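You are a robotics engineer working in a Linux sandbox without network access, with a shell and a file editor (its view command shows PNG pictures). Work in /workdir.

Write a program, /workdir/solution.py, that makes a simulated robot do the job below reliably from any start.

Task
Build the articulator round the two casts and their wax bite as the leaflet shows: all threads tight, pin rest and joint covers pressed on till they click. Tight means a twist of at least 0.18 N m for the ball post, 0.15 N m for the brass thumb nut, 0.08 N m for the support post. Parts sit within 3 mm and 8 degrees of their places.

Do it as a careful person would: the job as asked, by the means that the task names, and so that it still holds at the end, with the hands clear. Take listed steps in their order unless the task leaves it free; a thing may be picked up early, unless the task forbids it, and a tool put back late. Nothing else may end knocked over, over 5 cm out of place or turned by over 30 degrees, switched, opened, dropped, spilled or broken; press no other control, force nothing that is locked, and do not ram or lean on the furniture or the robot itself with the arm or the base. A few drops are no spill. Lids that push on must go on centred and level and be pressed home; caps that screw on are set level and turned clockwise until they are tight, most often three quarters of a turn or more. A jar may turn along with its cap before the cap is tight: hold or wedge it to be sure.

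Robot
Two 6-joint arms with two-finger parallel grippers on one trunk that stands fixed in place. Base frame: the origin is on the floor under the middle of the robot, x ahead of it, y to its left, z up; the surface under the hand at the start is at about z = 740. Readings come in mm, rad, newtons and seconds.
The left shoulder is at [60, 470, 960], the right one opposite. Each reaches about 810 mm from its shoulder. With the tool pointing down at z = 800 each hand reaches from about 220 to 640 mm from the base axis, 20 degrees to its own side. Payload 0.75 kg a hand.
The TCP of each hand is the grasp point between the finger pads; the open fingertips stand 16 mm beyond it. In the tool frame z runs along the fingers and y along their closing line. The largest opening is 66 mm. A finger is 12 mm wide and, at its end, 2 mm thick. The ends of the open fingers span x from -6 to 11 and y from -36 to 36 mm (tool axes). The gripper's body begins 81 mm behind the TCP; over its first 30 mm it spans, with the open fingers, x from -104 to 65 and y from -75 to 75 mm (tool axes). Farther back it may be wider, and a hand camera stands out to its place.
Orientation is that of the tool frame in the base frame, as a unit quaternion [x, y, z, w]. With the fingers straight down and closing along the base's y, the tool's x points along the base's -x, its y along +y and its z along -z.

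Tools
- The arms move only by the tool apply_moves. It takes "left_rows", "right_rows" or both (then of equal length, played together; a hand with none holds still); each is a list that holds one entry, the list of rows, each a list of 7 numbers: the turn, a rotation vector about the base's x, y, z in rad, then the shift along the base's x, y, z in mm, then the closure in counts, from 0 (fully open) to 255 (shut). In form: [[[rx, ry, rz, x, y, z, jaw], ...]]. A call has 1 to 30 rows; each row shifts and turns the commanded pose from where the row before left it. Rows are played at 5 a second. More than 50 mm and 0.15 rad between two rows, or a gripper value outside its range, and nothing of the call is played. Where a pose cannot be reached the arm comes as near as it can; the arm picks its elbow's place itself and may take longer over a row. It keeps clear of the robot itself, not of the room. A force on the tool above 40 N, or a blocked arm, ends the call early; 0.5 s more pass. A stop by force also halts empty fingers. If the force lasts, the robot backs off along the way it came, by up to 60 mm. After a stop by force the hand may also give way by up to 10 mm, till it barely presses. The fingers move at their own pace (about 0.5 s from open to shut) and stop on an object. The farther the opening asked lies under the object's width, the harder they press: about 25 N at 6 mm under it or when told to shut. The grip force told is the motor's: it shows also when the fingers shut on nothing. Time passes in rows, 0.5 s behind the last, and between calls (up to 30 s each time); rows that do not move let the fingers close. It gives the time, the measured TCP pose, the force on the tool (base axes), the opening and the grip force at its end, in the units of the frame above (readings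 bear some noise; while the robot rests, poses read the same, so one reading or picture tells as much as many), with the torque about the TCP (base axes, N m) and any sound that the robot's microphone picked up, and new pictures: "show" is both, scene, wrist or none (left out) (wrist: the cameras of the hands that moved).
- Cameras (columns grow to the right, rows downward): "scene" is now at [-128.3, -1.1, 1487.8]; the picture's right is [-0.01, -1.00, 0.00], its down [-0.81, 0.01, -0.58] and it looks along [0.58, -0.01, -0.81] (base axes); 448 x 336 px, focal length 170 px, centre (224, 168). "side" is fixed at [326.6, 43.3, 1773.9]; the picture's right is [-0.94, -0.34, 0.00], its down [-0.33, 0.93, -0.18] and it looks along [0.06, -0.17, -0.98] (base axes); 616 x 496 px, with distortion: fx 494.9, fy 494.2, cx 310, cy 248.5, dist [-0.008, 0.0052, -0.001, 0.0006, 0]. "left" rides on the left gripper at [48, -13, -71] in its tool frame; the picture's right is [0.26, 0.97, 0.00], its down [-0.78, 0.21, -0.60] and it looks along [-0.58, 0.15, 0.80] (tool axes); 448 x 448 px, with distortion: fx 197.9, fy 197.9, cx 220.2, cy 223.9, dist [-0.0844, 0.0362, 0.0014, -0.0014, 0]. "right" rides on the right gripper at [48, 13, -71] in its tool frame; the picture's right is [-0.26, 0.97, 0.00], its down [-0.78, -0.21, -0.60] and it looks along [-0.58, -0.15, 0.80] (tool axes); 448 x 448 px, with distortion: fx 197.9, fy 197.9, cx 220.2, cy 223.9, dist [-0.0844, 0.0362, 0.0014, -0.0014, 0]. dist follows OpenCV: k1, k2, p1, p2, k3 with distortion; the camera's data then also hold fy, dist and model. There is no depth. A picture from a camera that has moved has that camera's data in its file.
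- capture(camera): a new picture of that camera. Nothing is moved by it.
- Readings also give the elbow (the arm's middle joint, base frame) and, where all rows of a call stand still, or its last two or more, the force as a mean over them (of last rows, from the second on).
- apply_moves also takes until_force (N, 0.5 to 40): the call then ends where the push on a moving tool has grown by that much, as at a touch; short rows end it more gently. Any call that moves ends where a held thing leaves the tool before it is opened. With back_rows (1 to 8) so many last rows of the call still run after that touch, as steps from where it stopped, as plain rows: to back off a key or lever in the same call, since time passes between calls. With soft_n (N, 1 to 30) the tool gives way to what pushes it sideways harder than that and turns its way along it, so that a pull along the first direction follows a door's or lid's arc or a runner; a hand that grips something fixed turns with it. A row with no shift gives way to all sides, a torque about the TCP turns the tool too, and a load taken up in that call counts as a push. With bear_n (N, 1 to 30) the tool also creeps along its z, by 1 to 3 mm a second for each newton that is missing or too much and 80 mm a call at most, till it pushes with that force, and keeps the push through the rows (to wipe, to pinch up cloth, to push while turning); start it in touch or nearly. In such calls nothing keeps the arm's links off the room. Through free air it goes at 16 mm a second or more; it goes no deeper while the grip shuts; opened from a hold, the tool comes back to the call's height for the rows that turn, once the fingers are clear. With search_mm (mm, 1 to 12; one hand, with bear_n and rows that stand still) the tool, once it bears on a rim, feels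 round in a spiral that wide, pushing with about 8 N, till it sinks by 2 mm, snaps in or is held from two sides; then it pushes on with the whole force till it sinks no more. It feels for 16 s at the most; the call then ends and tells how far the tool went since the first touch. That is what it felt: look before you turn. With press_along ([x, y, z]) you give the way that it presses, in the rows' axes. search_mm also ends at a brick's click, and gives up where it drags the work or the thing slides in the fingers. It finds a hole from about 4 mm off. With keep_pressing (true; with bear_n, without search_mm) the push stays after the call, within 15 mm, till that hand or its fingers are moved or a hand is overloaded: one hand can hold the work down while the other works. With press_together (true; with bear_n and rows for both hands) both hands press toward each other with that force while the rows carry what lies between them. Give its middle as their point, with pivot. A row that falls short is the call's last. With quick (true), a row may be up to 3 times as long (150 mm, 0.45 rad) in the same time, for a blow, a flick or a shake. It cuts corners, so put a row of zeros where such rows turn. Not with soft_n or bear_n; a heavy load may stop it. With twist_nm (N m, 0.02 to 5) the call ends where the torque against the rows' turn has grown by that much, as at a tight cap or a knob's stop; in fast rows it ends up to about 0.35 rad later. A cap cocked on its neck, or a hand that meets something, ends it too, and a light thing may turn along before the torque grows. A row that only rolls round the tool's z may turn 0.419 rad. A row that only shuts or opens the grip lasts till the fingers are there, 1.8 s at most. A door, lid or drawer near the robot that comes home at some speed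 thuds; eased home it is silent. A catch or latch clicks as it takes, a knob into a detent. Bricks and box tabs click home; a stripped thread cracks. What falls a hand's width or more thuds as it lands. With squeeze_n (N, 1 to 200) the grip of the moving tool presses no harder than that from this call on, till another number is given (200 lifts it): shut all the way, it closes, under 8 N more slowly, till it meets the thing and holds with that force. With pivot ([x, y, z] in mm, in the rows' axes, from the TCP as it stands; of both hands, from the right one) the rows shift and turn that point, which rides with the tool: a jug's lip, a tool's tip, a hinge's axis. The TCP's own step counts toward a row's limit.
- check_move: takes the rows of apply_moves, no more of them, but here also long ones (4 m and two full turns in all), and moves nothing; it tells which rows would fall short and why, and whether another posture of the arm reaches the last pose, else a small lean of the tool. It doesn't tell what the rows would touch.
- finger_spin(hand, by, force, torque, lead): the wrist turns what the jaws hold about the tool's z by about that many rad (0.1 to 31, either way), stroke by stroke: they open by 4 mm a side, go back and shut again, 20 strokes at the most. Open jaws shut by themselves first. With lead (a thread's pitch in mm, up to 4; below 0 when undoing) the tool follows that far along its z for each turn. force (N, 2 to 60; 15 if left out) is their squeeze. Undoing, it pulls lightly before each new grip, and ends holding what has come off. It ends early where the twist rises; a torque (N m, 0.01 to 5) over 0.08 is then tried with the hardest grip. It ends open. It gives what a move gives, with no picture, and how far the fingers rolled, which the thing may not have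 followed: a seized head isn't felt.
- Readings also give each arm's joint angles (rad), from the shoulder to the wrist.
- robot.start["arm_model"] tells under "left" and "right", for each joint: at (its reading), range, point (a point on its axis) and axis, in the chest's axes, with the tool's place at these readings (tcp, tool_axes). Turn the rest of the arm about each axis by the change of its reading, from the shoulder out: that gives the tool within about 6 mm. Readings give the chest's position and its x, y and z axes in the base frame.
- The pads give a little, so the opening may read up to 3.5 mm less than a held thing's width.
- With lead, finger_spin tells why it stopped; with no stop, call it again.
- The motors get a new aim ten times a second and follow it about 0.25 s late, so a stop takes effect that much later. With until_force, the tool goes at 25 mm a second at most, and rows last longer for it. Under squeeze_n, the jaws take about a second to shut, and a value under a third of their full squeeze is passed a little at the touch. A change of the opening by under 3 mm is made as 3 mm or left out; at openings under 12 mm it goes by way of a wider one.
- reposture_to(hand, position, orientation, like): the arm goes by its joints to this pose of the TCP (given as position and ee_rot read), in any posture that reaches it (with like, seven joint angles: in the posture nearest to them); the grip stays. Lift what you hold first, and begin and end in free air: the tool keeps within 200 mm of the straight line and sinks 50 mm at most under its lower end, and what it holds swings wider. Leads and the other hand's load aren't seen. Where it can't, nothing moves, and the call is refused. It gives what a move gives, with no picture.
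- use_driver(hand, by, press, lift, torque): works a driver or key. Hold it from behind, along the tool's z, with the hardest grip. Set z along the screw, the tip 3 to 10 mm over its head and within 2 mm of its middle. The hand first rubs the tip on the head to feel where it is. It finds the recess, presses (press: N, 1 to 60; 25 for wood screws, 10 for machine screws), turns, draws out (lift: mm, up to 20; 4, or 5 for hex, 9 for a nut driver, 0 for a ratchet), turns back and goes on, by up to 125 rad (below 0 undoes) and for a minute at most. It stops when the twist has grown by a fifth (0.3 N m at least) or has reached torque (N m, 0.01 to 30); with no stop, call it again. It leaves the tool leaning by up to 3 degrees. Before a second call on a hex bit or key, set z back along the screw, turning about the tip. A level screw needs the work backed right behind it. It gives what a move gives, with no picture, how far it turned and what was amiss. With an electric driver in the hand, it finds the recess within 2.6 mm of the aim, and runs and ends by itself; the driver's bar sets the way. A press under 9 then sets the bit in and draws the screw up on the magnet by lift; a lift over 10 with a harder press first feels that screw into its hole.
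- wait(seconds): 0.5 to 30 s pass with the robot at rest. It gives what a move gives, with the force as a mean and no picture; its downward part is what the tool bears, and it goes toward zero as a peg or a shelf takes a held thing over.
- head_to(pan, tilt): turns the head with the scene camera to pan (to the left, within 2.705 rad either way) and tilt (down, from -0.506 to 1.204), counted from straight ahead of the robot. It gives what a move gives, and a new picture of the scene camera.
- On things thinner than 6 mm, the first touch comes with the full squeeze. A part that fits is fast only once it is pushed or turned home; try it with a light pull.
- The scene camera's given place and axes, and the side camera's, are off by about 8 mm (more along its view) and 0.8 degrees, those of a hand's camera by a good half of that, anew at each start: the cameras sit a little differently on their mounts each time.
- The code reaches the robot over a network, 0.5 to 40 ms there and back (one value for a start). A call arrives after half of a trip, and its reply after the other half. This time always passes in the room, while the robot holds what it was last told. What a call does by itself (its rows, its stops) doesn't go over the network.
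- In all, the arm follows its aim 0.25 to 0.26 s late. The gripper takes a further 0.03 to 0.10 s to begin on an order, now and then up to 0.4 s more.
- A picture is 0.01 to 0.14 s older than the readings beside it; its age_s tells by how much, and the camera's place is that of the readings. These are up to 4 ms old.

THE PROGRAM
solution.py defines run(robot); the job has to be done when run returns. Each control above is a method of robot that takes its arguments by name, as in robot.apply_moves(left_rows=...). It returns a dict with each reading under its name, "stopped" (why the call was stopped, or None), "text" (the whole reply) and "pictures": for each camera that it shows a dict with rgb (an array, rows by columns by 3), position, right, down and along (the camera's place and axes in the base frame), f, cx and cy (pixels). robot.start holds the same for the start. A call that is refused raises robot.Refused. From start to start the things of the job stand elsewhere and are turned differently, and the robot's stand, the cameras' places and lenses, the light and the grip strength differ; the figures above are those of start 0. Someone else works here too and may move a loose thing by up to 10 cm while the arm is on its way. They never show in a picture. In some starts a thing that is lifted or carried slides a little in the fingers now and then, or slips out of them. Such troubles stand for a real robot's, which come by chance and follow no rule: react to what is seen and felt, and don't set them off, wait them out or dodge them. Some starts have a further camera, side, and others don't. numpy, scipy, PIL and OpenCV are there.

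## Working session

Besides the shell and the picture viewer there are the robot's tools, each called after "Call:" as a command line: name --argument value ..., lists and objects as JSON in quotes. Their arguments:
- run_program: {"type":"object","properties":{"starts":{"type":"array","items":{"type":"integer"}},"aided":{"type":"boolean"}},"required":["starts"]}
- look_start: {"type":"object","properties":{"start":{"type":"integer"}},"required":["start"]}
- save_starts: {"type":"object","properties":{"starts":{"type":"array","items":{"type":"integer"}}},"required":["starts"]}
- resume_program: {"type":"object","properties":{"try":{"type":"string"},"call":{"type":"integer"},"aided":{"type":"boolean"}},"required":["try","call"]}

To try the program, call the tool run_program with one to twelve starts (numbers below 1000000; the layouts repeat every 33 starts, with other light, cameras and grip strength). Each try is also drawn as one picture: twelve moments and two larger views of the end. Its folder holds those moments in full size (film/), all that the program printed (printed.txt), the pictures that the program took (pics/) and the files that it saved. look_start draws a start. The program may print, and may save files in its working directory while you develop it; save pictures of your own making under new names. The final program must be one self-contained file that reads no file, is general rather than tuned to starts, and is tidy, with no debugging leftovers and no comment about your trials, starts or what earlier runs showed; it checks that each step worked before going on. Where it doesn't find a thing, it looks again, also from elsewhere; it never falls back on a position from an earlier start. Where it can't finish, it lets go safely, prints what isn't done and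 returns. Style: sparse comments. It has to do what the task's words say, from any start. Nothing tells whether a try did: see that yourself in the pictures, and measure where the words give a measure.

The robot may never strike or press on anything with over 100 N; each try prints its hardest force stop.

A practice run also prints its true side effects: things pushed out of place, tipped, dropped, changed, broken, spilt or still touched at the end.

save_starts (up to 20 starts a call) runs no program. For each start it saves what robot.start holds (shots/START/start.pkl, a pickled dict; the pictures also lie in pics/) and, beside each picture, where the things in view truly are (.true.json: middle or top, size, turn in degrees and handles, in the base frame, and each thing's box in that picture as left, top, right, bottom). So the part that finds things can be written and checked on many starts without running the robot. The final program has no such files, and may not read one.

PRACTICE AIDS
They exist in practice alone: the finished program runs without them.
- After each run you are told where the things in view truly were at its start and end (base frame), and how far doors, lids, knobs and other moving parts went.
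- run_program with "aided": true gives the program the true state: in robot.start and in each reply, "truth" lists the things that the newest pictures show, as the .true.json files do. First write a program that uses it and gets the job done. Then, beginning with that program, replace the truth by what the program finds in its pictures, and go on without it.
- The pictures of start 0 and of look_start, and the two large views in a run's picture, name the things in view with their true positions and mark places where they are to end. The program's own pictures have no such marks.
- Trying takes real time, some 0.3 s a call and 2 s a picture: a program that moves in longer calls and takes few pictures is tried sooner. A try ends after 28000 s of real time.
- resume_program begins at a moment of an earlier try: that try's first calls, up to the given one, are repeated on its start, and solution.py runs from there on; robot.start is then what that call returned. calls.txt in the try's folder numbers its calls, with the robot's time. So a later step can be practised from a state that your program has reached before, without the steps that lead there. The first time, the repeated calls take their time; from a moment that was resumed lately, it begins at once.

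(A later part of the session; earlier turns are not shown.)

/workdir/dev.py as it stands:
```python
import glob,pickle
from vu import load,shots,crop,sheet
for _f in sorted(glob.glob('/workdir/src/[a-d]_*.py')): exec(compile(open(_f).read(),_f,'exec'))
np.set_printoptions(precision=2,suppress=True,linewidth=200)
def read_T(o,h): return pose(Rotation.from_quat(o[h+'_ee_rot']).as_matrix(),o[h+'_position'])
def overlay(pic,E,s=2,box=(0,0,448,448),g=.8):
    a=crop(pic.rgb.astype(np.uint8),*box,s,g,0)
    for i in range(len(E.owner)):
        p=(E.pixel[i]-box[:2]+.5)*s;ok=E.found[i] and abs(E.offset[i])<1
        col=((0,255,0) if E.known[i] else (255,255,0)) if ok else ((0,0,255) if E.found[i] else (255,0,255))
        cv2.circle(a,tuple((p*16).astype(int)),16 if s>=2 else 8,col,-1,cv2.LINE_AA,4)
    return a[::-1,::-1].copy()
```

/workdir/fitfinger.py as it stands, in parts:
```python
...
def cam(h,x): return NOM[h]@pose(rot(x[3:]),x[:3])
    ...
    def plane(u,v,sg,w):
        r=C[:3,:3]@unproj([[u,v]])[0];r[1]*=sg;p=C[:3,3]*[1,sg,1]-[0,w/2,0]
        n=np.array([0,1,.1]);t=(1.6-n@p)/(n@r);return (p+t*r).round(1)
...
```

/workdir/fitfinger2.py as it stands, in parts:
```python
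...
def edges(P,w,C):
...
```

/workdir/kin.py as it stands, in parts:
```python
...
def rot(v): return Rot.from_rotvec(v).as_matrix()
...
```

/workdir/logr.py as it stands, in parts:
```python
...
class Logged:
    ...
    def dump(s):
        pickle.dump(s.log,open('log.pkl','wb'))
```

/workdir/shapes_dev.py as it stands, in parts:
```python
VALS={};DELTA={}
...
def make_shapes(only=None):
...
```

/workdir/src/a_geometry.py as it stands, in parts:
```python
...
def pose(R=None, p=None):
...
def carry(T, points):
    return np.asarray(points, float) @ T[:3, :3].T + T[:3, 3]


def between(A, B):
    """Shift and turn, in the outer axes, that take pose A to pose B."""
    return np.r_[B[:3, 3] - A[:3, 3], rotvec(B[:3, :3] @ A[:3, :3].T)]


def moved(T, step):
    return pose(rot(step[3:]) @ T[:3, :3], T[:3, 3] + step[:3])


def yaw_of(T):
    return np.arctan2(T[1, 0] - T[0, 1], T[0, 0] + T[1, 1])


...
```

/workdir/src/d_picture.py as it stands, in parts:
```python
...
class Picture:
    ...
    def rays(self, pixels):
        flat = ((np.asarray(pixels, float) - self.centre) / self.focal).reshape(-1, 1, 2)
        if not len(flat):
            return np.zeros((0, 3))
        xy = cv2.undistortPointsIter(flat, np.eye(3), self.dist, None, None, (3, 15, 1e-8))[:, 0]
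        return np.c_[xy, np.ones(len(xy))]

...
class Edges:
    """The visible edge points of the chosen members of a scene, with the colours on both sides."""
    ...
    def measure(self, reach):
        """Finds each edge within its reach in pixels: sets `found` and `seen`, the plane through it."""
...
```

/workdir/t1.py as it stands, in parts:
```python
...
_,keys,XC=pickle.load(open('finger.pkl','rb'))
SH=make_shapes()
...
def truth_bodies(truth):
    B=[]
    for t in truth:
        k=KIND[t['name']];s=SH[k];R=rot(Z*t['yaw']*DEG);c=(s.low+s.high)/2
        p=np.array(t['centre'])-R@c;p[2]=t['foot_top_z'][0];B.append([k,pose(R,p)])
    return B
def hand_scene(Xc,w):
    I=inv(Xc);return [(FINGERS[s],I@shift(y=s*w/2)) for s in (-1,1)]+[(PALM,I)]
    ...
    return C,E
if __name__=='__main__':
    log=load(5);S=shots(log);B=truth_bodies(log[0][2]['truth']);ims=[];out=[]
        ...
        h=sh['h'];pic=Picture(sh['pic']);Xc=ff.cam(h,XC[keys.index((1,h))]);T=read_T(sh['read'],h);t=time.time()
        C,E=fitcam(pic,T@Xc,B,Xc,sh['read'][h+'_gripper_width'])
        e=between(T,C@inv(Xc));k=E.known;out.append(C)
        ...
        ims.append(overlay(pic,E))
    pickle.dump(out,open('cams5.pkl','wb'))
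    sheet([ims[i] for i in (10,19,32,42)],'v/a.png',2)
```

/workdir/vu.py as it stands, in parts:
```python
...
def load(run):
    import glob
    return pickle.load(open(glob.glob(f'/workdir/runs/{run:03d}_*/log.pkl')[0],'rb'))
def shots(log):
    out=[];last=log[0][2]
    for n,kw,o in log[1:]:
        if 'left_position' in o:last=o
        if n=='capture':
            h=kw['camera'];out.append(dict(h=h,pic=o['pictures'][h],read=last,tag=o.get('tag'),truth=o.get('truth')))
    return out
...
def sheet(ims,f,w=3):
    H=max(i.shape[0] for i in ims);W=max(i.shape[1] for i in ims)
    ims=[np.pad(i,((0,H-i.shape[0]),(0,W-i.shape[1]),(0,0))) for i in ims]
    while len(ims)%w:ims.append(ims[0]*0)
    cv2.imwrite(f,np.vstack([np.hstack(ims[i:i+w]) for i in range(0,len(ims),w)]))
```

View /workdir/v/a.png

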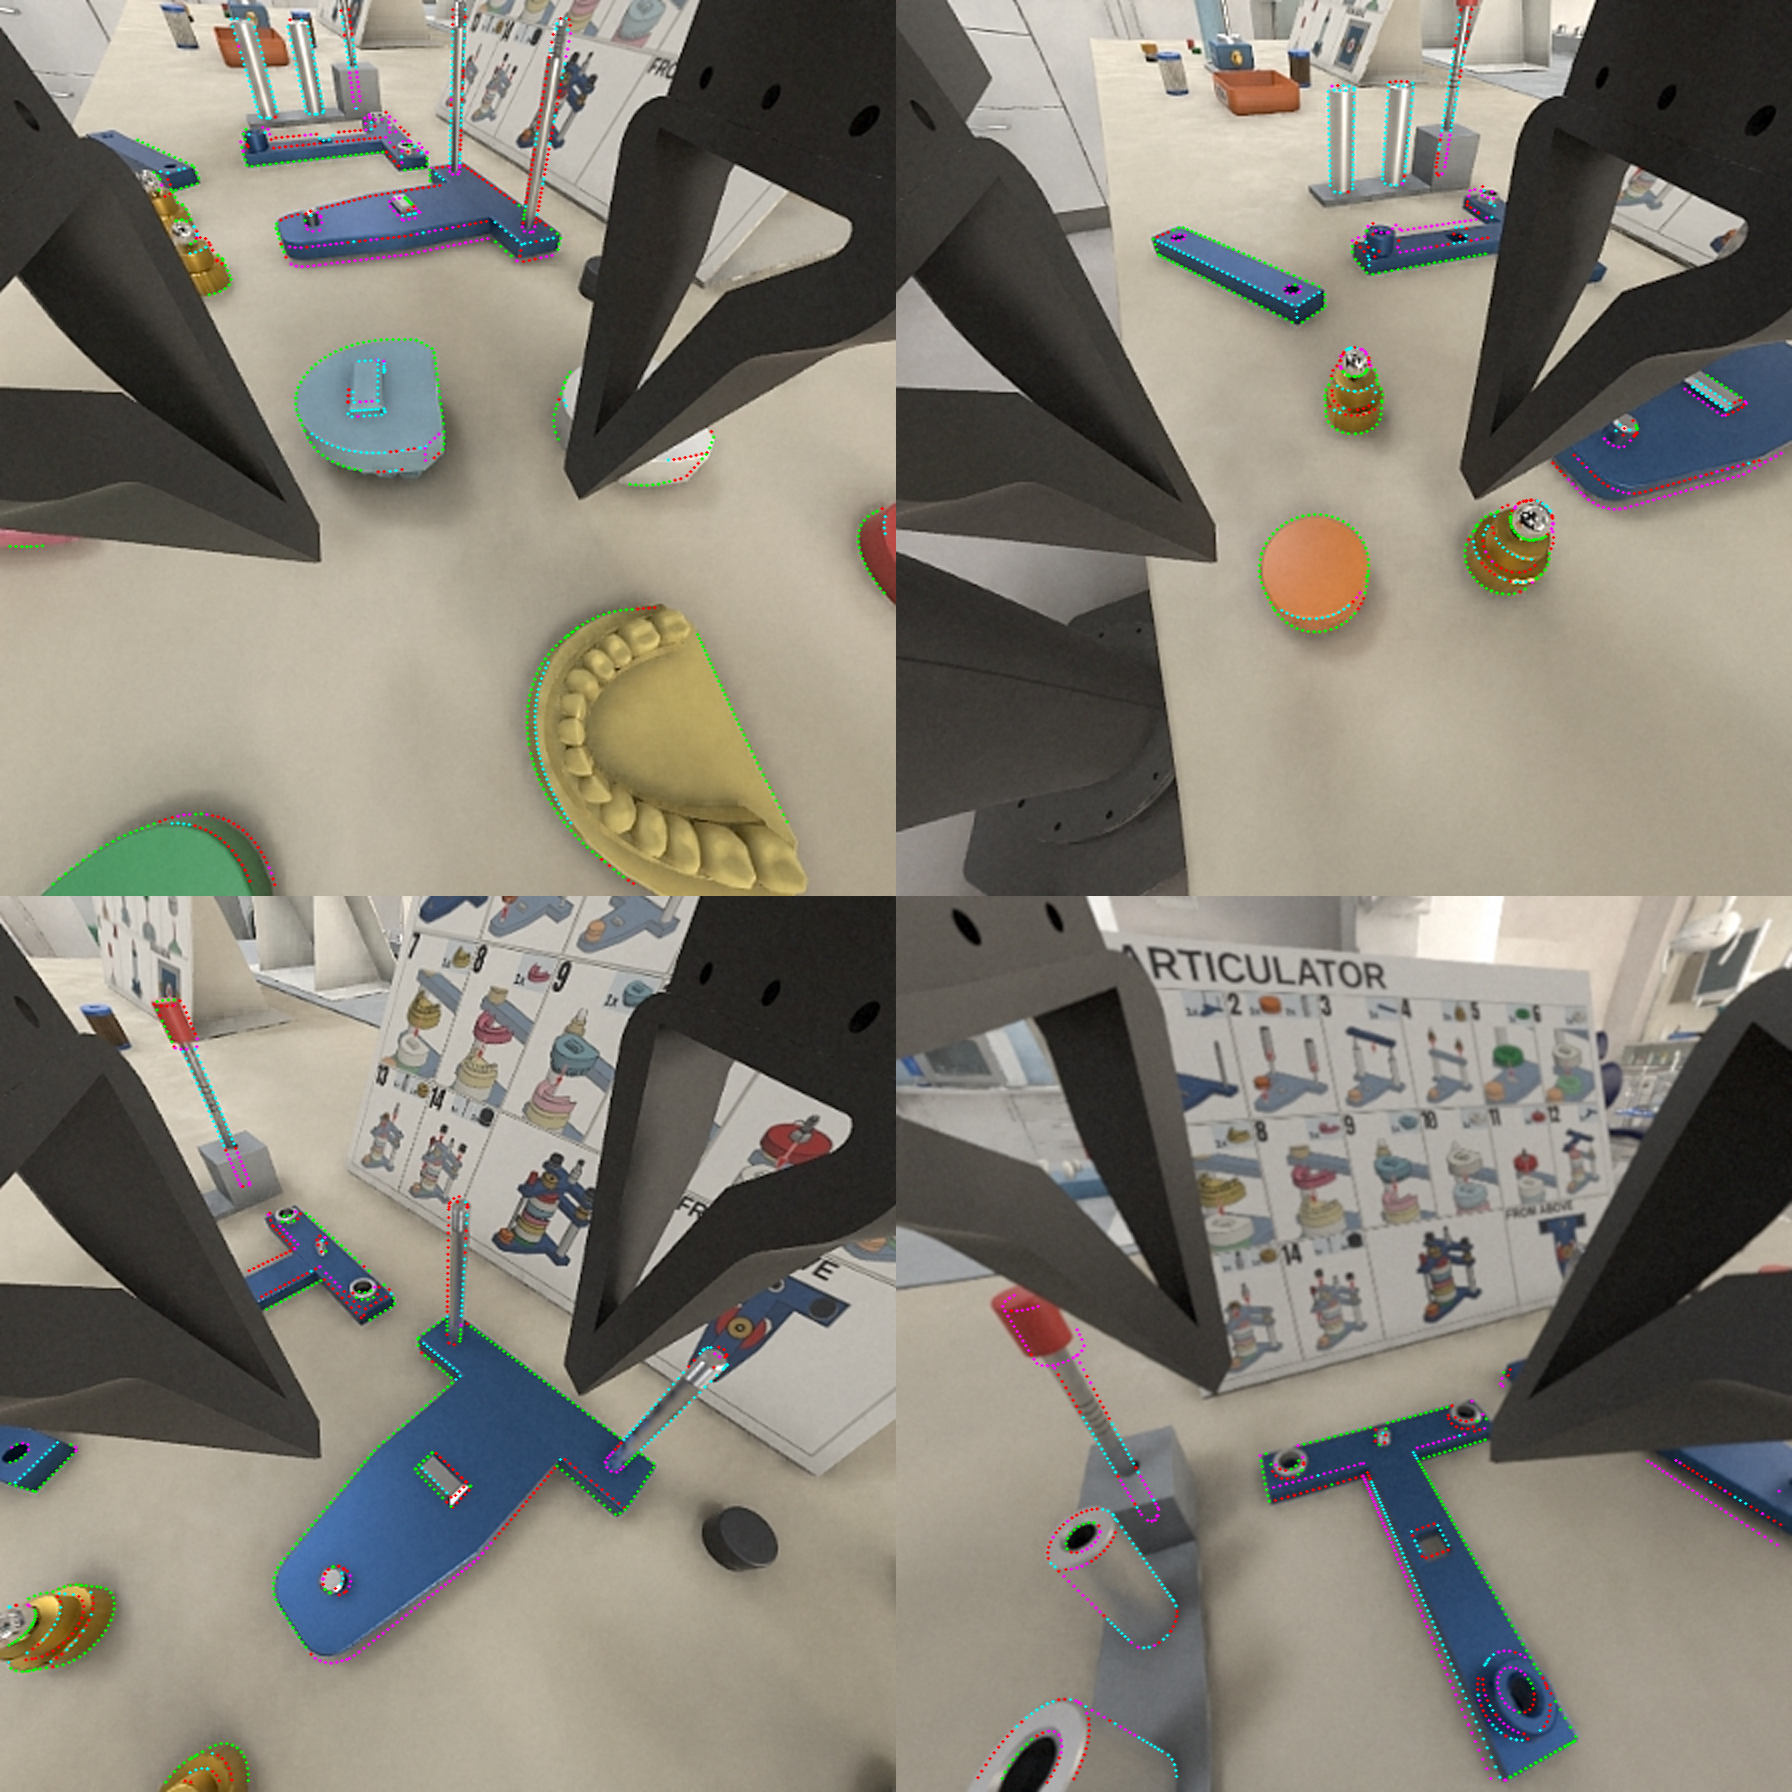

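```bash
cd /workdir; cat > ba.py <<'E'
from t1 import *
import t1,sys
def bundle(views,B,Bsig,sched,sig_shape=1.5,fixed=(),show=True):
    # views: dict(pic,C,Xc,w,C0, bodies=list of idx)
    B0=[T.copy() for k,T in B]
    for R in sched:
        S=make_shapes();t1.SH.update(S);names=[n for n in VALS if n not in fixed];dS={}
        for j,n in enumerate(names):
            DELTA[n]=DELTA.get(n,0)+1e-3;S2=make_shapes();DELTA[n]-=1e-3
            for k in S:
                d=(S2[k].edges[:,:2]-S[k].edges[:,:2])/1e-3
                if np.abs(d).max()>1e-6:dS.setdefault(k,[]).append((j,d))
        ns=len(names);n=ns+6*len(B)+6*len(views);H=np.zeros((n,n));b=np.zeros(n);allr=[];blocks=[]
        for vi,v in enumerate(views):
            C=v['C'];idx=v.get('bodies',range(len(B)));scene=[(S[B[i][0]],inv(C)@B[i][1]) for i in idx]+hand_scene(v['Xc'],v['w'])
            E=Edges(v['pic'],scene,range(len(idx)));E.measure(R);v['E']=E
            ok=E.found&(E.known|(R<3.5));Pc=E.point[ok];pl=E.plane[ok];ow=E.owner[ok];ed=E.edge[ok];shr=E.share[ok]
            r=(pl*Pc).sum(1)/Pc[:,2];g=(pl-r[:,None]*Z)/Pc[:,2:]@C[:3,:3].T;Pw=carry(C,Pc)
            J=np.zeros((len(r),n));o=ns+6*len(B)+6*vi;J[:,o:o+6]=-np.c_[g,np.cross(Pw-C[:3,3],g)]
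            for m,i in enumerate(idx):
                s=ow==m
                if not s.any():continue
                k,T=B[i];J[s,ns+6*i:ns+6*i+6]=np.c_[g[s],np.cross(Pw[s]-T[:3,3],g[s])]
                for j,d in dS.get(k,[]):
                    dp=d[ed[s],0]*(1-shr[s,None])+d[ed[s],1]*shr[s,None];J[s,j]=((dp@T[:3,:3].T)*g[s]).sum(1)
            blocks.append((J,r,np.where(E.known[ok],1,.3)));allr.append(r[E.known[ok]])
        J=np.vstack([x[0] for x in blocks]);r=np.concatenate([x[1] for x in blocks]);w0=np.concatenate([x[2] for x in blocks])
        from scipy.sparse import csr_matrix
        J=csr_matrix(J);del blocks
        sig=np.r_[[.05 if x in('aend','dexp') else sig_shape for x in names],np.concatenate(Bsig),np.tile([10,10,10,.1,.1,.1],len(views))]
        x0=np.r_[[DELTA.get(x,0) for x in names],np.concatenate([between(T0,T) for T0,(k,T) in zip(B0,B)]),np.concatenate([between(v['C0'],v['C']) for v in views])]
        d=np.zeros(n);sc=max(R/3,.4)
        for it in range(4):
            wt=w0/(1+((r+J@d)/sc)**2)**1.5/.5**2;H=(J.T@J.multiply(wt[:,None])).toarray()+np.diag(sig**-2.);d=-np.linalg.solve(H,J.T@(wt*r)+x0/sig**2)
        for j,x in enumerate(names):DELTA[x]=DELTA.get(x,0)+d[j]
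        for i in range(len(B)):B[i][1]=moved(B[i][1],d[ns+6*i:ns+6*i+6])
        for vi,v in enumerate(views):o=ns+6*len(B)+6*vi;v['C']=moved(v['C'],d[o:o+6])
        a=np.abs(np.concatenate(allr));print(R,len(a),np.median(a).round(3),(a>1).mean().round(3),flush=True)
    sd=np.sqrt(np.diag(np.linalg.inv(H)))
    print('; '.join(f'{x} {VALS[x]+DELTA[x]:.2f}'+('' if sd[j]<.15 else f'({sd[j]:.1f})') for j,x in enumerate(names)))
if __name__=='__main__':
    log=load(5);S=shots(log);B=truth_bodies(log[0][2]['truth']);cams=pickle.load(open('cams5.pkl','rb'));views=[]
    for i,sh in enumerate(S):
        if i in (1,2,3,4,5,23):continue
        h=sh['h'];Xc=ff.cam(h,XC[keys.index((1,h))]);T=read_T(sh['read'],h);C=cams[i]
        if h=='left':C=moved(T,np.r_[2,1,0,np.array([5,-.5,-5])*DEG])@Xc
        if i in (24,25,26):C=moved(T,np.r_[-1,1,2,np.array([-1,-3.3,1.2])*DEG])@Xc
        views.append(dict(pic=Picture(sh['pic']),C=C,C0=T@Xc,Xc=Xc,w=sh['read'][h+'_gripper_width'],i=i,h=h,T=T,read=sh['read']))
    def at(i,u,v,z):
        w=[x for x in views if x['i']==i][0];r=w['C'][:3,:3]@w['pic'].rays([447-u,447-v])[0];p=w['C'][:3,3];p=p+r*(z-p[2])/r[2];return pose(rot(-Z*np.pi/2),[p[0],p[1],740])
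    Bs=[[.4,.4,.01,1e-4,1e-4,.008] if k!='pin' else [.7,.7,.5,.04,.04,.01] for k,T in B]
    B+=[['nut',at(21,229,268,746)],['cover',at(32,370,320,747)],['cover',at(27,267,175,747)],['support',at(12,252,146,774)],['holder',pose(rot(-Z*np.pi/2),[528,185,740])]]
    Bs+=[[5,5,.01,1e-4,1e-4,.01]]*4+[[.01,1,.01,1e-4,1e-4,.01]]
    DELTA.update(bh=-2,uh=-2)
    bundle(views,B,Bs,(8,6,5,4,3,3,2.5,2,2,1.5,1.5),sig_shape=2)
    for k,T in B:print(k,T[:3,3],yaw_of(T)/DEG)
    for v in views:
        e=between(v['T'],v['C']@inv(v['Xc']));print(v['i'],v['h'][0],v['T'][:3,3].round(),e[:3].round(1),(e[3:]/DEG).round(1),end=' | ')
    pickle.dump((DELTA,B,[{k:x for k,x in v.items() if k not in('E',)} for v in views]),open('ba5.pkl','wb'))
    V={v['i']:v for v in views}
    sheet([overlay(V[i]['pic'],V[i]['E']) for i in (15,25,32,44)],'v/a.png',2)
E
time python3 ba.py
```

```text
8 15407 0.858 0.466
6 16325 0.302 0.126
5 16459 0.258 0.086
4 16399 0.241 0.086
3 16223 0.224 0.081
3 16190 0.2 0.086
2.5 16133 0.197 0.083
2 16045 0.189 0.081
2 16011 0.182 0.086
1.5 15800 0.175 0.074
1.5 15690 0.166 0.073
bh 14.18; rody 65.02; rodx 55.42; bback 80.35; bfront 51.40; bsw 33.96; bnr 13.94(0.2); bnx 8.58(0.2); study -62.68; rodr 3.76; studr 4.86; bw 144.31; bky -12.91(0.3); kw 24.15; kd 10.42; krise 2.97(0.2); kbev 0.93; studz 22.44; studr2 3.50(2.0); studz2 21.00(2.0); rodz 105.54(0.4); rodr2 3.26(0.2); cw 23.67; chr 4.65; uh 9.35; ury 65.60; uback 78.43; ufront 51.27; upy -63.30; uringz 15.14; ubossz 20.81; usw 27.43; usq 13.43; usq2 14.70(0.2); ubr 9.69; ubhr 4.69; ustr 3.20; ustz 18.86(0.3); usty 65.44(0.2); urr 8.77; urhr 6.11; ballr 5.57; bpr 12.66; bpz 12.70; bpr2 8.90; bpz2 22.72; ballz 29.61; rh 9.46; rb 9.42(0.2); rb2 8.82; rbz 18.52(0.2); rbz2 19.21; rsr 3.90; ww 6.90(0.4); wback 20.46(0.4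); aa 22.79(0.4); ab 38.56(0.4); aend 1.56; wwi 9.36(0.4); sr 8.93; sr2 4.71; sz3 35.99; scr 5.76; sz1 21.98; sz2 24.95(0.2); sz4 40.32; dy0 8.64(0.3); dfront -25.19; dexp 1.01; da 29.07; dx1 29.02; dy1 19.86; dx2 21.99; lh 11.72; tback 22.00(2.0); uz 12.42; nr 14.66; nh 13.67; nhr 4.18; cr 12.83; ch 15.84; phr 4.43; gr 3.75; gz 111.77; hw 39.80; hl 144.08(0.6); hy -3.20(0.3); hbd 43.59; hby 52.88(0.2); hbz 43.85
base [ 531.05 -128.28  740.01] -88.41744392972706
pillar [528.55 186.39 746.  ] -90.00325345444459
pillar [476.4 186.4 746. ] -89.98923499450402
bar [353.29  77.6  740.  ] -61.67153067611949
green [ 370.93 -424.24  740.  ] -86.92741188507756
plaster [ 551.67 -337.92  740.  ] -103.50419505756618
lower [ 488.11 -426.87  740.01] -106.32138064076275
wax [ 333.78 -277.65  740.  ] -90.58614039164884
upper [ 457.61 -300.3   739.99] -106.91387751499057
plaster [ 483.83 -547.24  740.  ] -87.3753096225053
red [ 622.49 -440.21  740.  ] -98.88111064073739
arm [515.66  59.   740.  ] -91.91564398574674
pin [580.43 186.58 746.39] -89.92966032312529
ball [378.04 -65.09 740.  ] -111.94005102219143
ball [ 397.85 -151.67  740.  ] -117.85861479225687
rest [ 334.29 -132.45  740.  ] -110.966709138741
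nut [ 341.68 -533.8   740.  ] -89.98616190347829
cover [ 614.04 -245.57  740.  ] -89.87380960638025
cover [ 655.42 -322.94  740.  ] -89.9551446505272
support [ 703.42 -490.34  740.  ] -89.99140544082078
holder [528.   186.72 740.  ] -90.13209424652504
0 r [ 428. -202.  939.] [-1.4  5.6 -0. ] [ 0.5 -2.8  1.2] | 6 r [ 373. -421.  791.] [-0.1  0.3  1. ] [-0.2 -2.8  1.7] | 7 r [ 371. -424.  788.] [-0.3 -0.1  1.2] [-0.3 -2.6  1.5] | 8 r [ 370. -423.  788.] [-0.2 -0.2  1. ] [-0.4 -2.7  1.6] | 9 r [ 463. -363.  794.] [0.2 1.3 0.4] [-0.2 -2.8  1.5] | 10 r [ 464. -362.  794.] [0.1 1.2 0.4] [-0.2 -2.7  1.6] | 11 r [ 465. -362.  795.] [0.1 0.9 0.3] [-0.2 -2.9  1.7] | 12 r [ 592. -438.  802.] [ 0.4 -0.   0.7] [-0.8 -2.8  1.2] | 13 r [ 596. -438.  802.] [ 0.6 -0.6  0.4] [-0.8 -2.8  1.2] | 14 r [ 596. -438.  802.] [ 0.7 -0.9  0.5] [-1.1 -3.   1.4] | 15 r [ 331. -282.  777.] [-0.2  3.4  0.2] [ 0.8 -2.6  1.5] | 16 r [ 329. -281.  779.] [-2.2  4.4  0.1] [ 0.8 -2.5  1.6] | 17 r [ 328. -281.  780.] [-2.   3.4 -0.3] [ 0.7 -2.7  1.7] | 18 r [ 348. -141.  806.] [-3.2  5.6 -1.1] [ 1.1 -2.4  1.6] | 19 r [ 347. -138.  804.] [-3.3  6.3 -1. ] [ 1.2 -2.4  1.4] | 20 r [ 348. -136.  804.] [-3.3  6.  -0.8] [ 1.1 -2.5  1.6] | 21 r [ 342. -528.  785.] [-0.4 -2.6  1.3] [-1.  -2.5  1.8] | 22 r [ 343. -531.  785.] [-0.8 -3.6  1.5] [-1.1 -2.4  1.5] | 24 r [ 672. -493.  777.] [-0.8  0.1  6. ] [-1.6 -2.3  1.2] | 25 r [ 680. -491.  763.] [-1.2 -2.5  5.9] [-1.8 -3.3  0.4] | 26 r [ 632. -334.  773.] [-1.3  3.2  5.4] [-0.5 -2.8  1.5] | 27 r [ 448. -205.  894.] [-0.9  4.6 -0.3] [ 0.4 -2.9  1.2] | 28 r [ 447. -136.  893.] [-1.7  5.8 -1. ] [ 0.6 -2.9  1.1] | 29 r [ 450. -131.  817.] [-1.6  5.7 -0.5] [ 0.7 -2.7  1.3] | 30 r [ 484. -131.  792.] [-1.8  5.  -1.3] [ 0.6 -2.7  1.3] | 31 r [ 482. -134.  850.] [-1.1  5.8 -1.6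] [ 0.6 -2.7  1.1] | 32 r [ 526. -142.  872.] [-1.   5.5 -0.8] [ 0.5 -2.8  0.9] | 33 r [ 479. -134.  856.] [-0.6  5.6 -0.8] [ 0.4 -2.8  1.2] | 34 r [ 527. -130.  873.] [-1.9  6.7  2.7] [ 0.4 -2.8  1.3] | 35 r [ 402. -133.  830.] [-4.6  9.1  1. ] [ 1.2 -1.9  2.3] | 36 l [398.  65. 905.] [ 3.8  4.7 -0.9] [ 4.9 -2.7 -4.1] | 37 l [351.  82. 796.] [ 4.   5.4 -1.1] [ 4.4 -2.3 -5.9] | 38 l [348.  84. 796.] [ 3.9  5.1 -1.8] [ 4.4 -2.1 -5.9] | 39 l [445.  62. 815.] [ 3.6  4.2 -2.7] [ 5.  -2.7 -4.6] | 40 l [525.  60. 813.] [ 1.6  0.6 -2.6] [ 5.4 -2.  -4.6] | 41 l [566.  57. 809.] [ 0.2 -4.  -4.9] [ 6.6 -2.1 -4.3] | 42 l [500. 102. 886.] [ 2.1  0.3 -2.9] [ 5.8 -2.  -4.6] | 43 l [449. 185. 890.] [3.8 4.7 0.6] [ 5.3 -1.1 -5. ] | 44 l [470. 189. 852.] [2.9 3.9 1.1] [ 5.4 -0.8 -5.2] | 45 l [516. 188. 911.] [3.5 3.5 0.2] [ 5.5 -0.9 -4. ] | 46 l [446. 260. 856.] [-4.   0.9 -4.3] [ 4.7 -0.2 -6.5] | 
real	0m29.060s
user	0m28.343s
sys	0m1.020s
```

View /workdir/v/a.png

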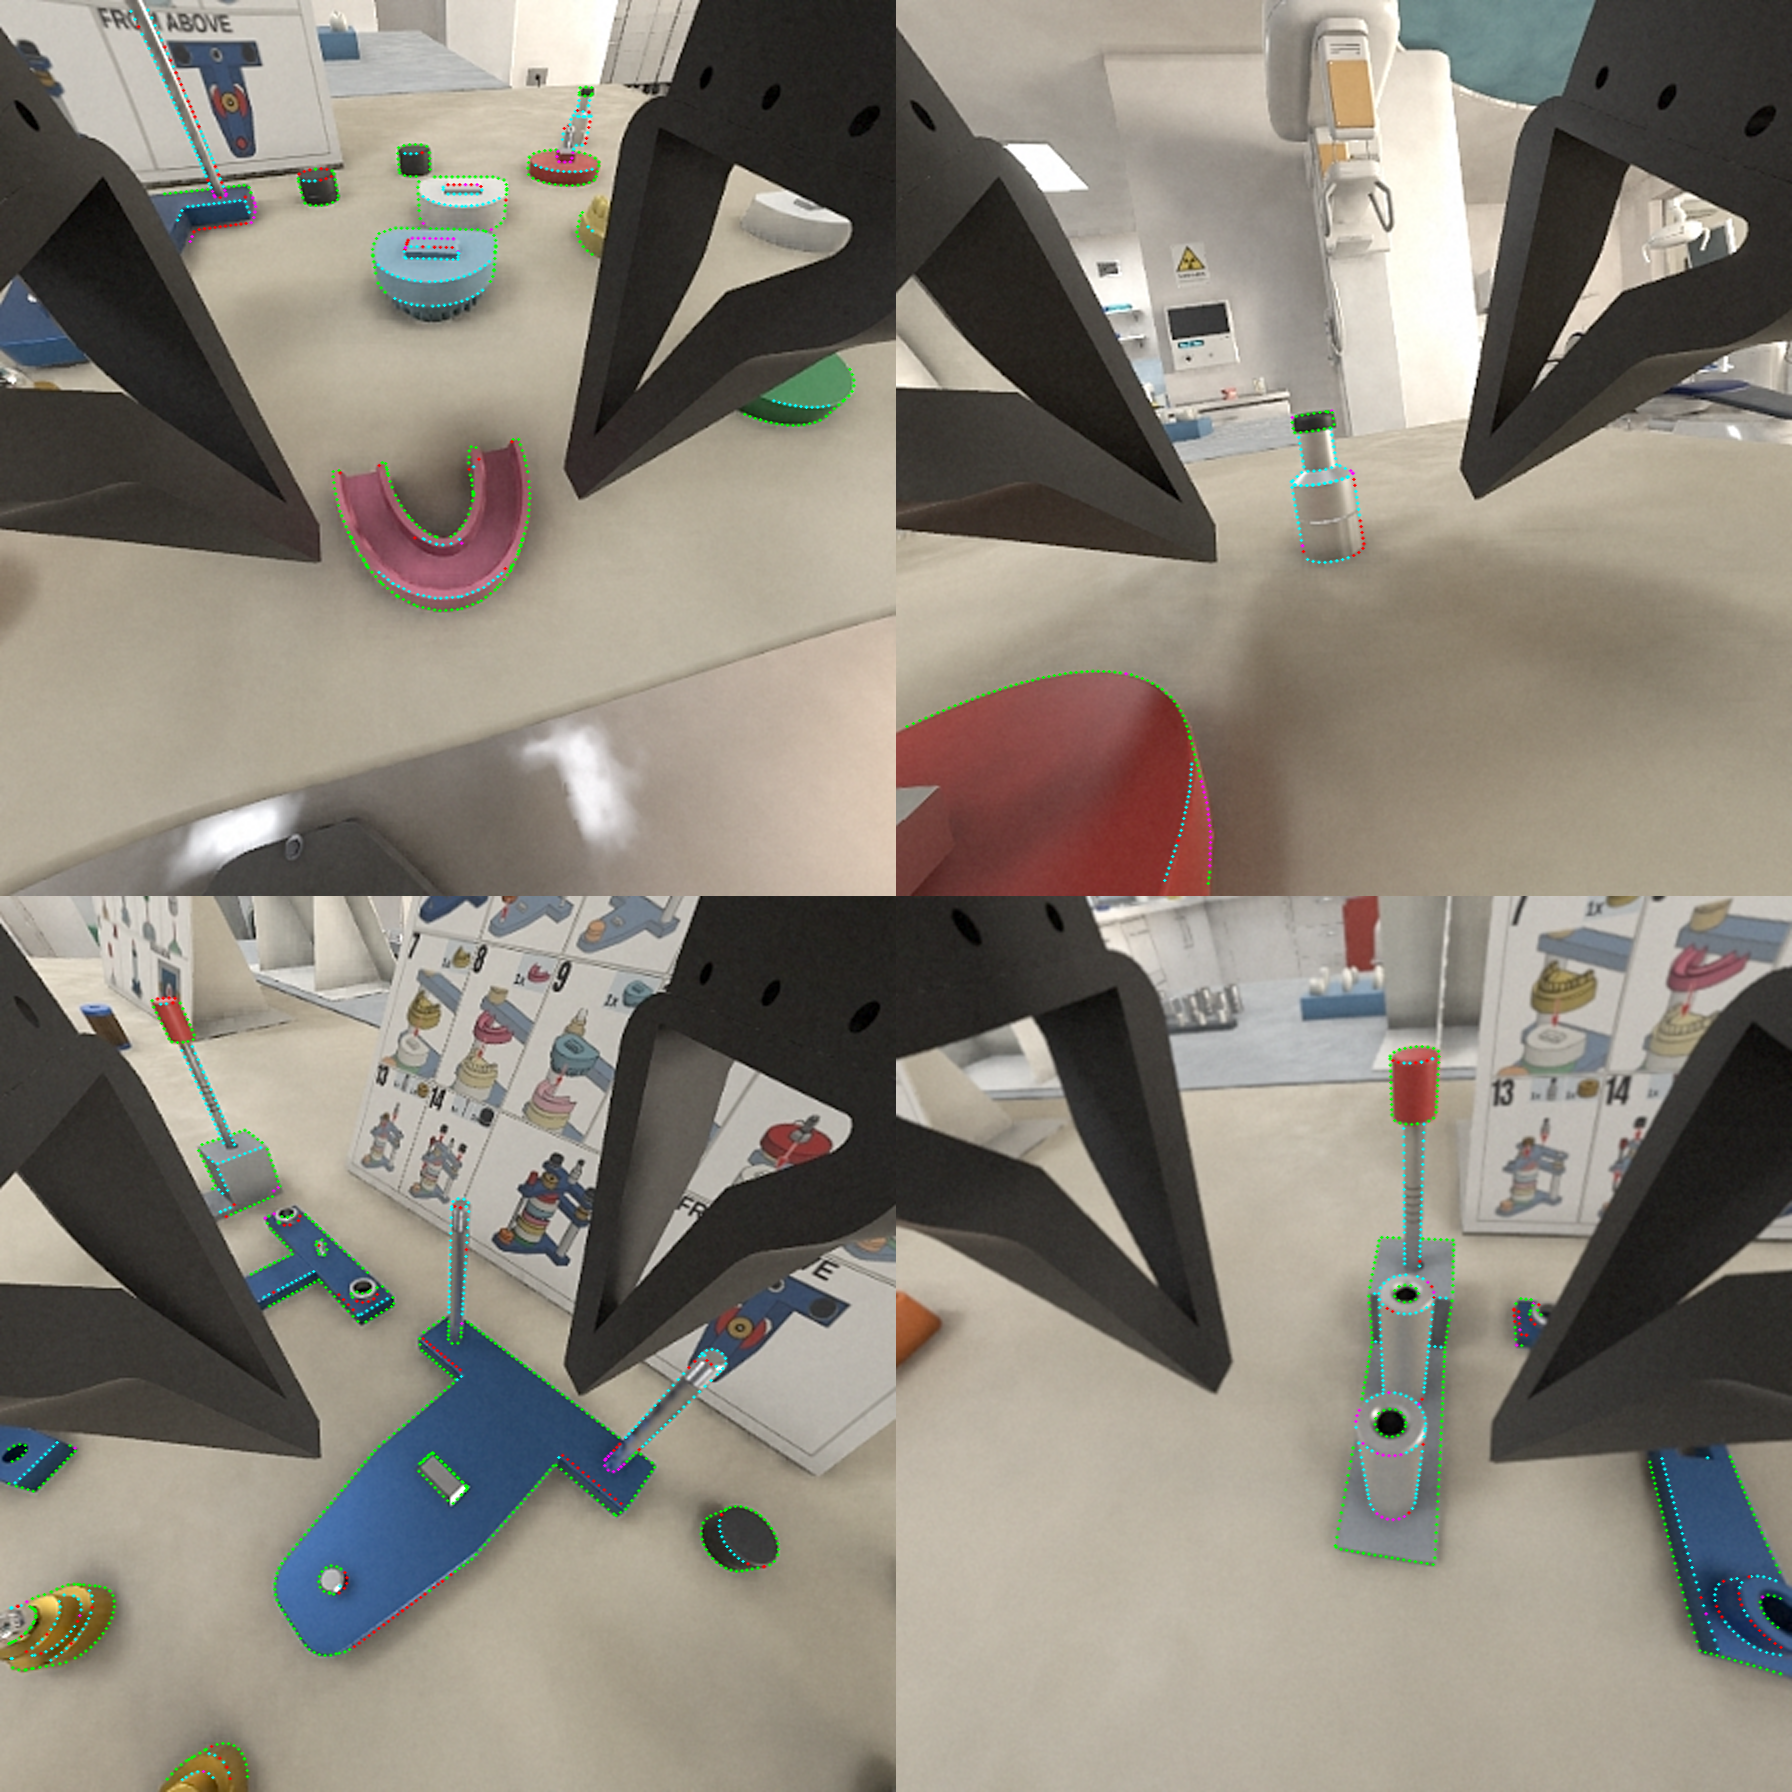

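```bash
cd /workdir; ls -la; wc -l src/*.py *.py
```

```text
total 96788
drwxr-xr-x  8 agent agent     4096 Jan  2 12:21 .
drwxr-xr-x 22 root  root      4096 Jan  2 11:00 ..
-rw-r--r--  1 agent agent     4475 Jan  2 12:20 ba.py
-rw-r--r--  1 agent agent 98985563 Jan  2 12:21 ba5.pkl
-rw-r--r--  1 agent agent     1320 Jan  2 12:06 base0.py
-rw-r--r--  1 agent agent     7642 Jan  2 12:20 cams5.pkl
-rw-r--r--  1 agent agent      737 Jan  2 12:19 dev.py
-rw-r--r--  1 agent agent      845 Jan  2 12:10 ex_common.py
-rw-r--r--  1 agent agent     3868 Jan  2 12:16 finger.pkl
-rw-r--r--  1 agent agent     2349 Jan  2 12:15 fitfinger.py
-rw-r--r--  1 agent agent     4415 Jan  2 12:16 fitfinger2.py
-rw-r--r--  1 agent agent      598 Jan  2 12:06 geo.py
-rw-r--r--  1 agent agent     2139 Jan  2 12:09 kin.py
-rw-r--r--  1 agent agent      414 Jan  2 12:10 logr.py
drwxr-xr-x  2 agent agent     4096 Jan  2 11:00 pics
-rw-r--r--  1 agent agent      734 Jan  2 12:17 rect.py
drwxr-xr-x  5 agent agent     4096 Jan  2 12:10 runs
-rw-r--r--  1 agent agent     4244 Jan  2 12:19 shapes_dev.py
drwxr-xr-x 35 agent agent     4096 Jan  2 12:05 shots
-rw-r--r--  1 agent agent     5647 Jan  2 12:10 solution.py
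drwxr-xr-x  2 agent agent     4096 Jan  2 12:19 src
drwxr-xr-x  3 agent agent     4096 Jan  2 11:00 start0
-rw-r--r--  1 agent agent     2071 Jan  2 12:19 t1.py
drwxr-xr-x  2 agent agent     4096 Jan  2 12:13 v
-rw-r--r--  1 agent agent     1387 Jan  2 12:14 vu.py
  109 src/a_geometry.py
   72 src/b_solids.py
   39 src/c_parts.py
  184 src/d_picture.py
   61 ba.py
   26 base0.py
   12 dev.py
   16 ex_common.py
   30 fitfinger.py
   75 fitfinger2.py
   13 geo.py
   37 kin.py
   11 logr.py
   10 rect.py
   49 shapes_dev.py
  106 solution.py
   36 t1.py
   27 vu.py
  913 total
```

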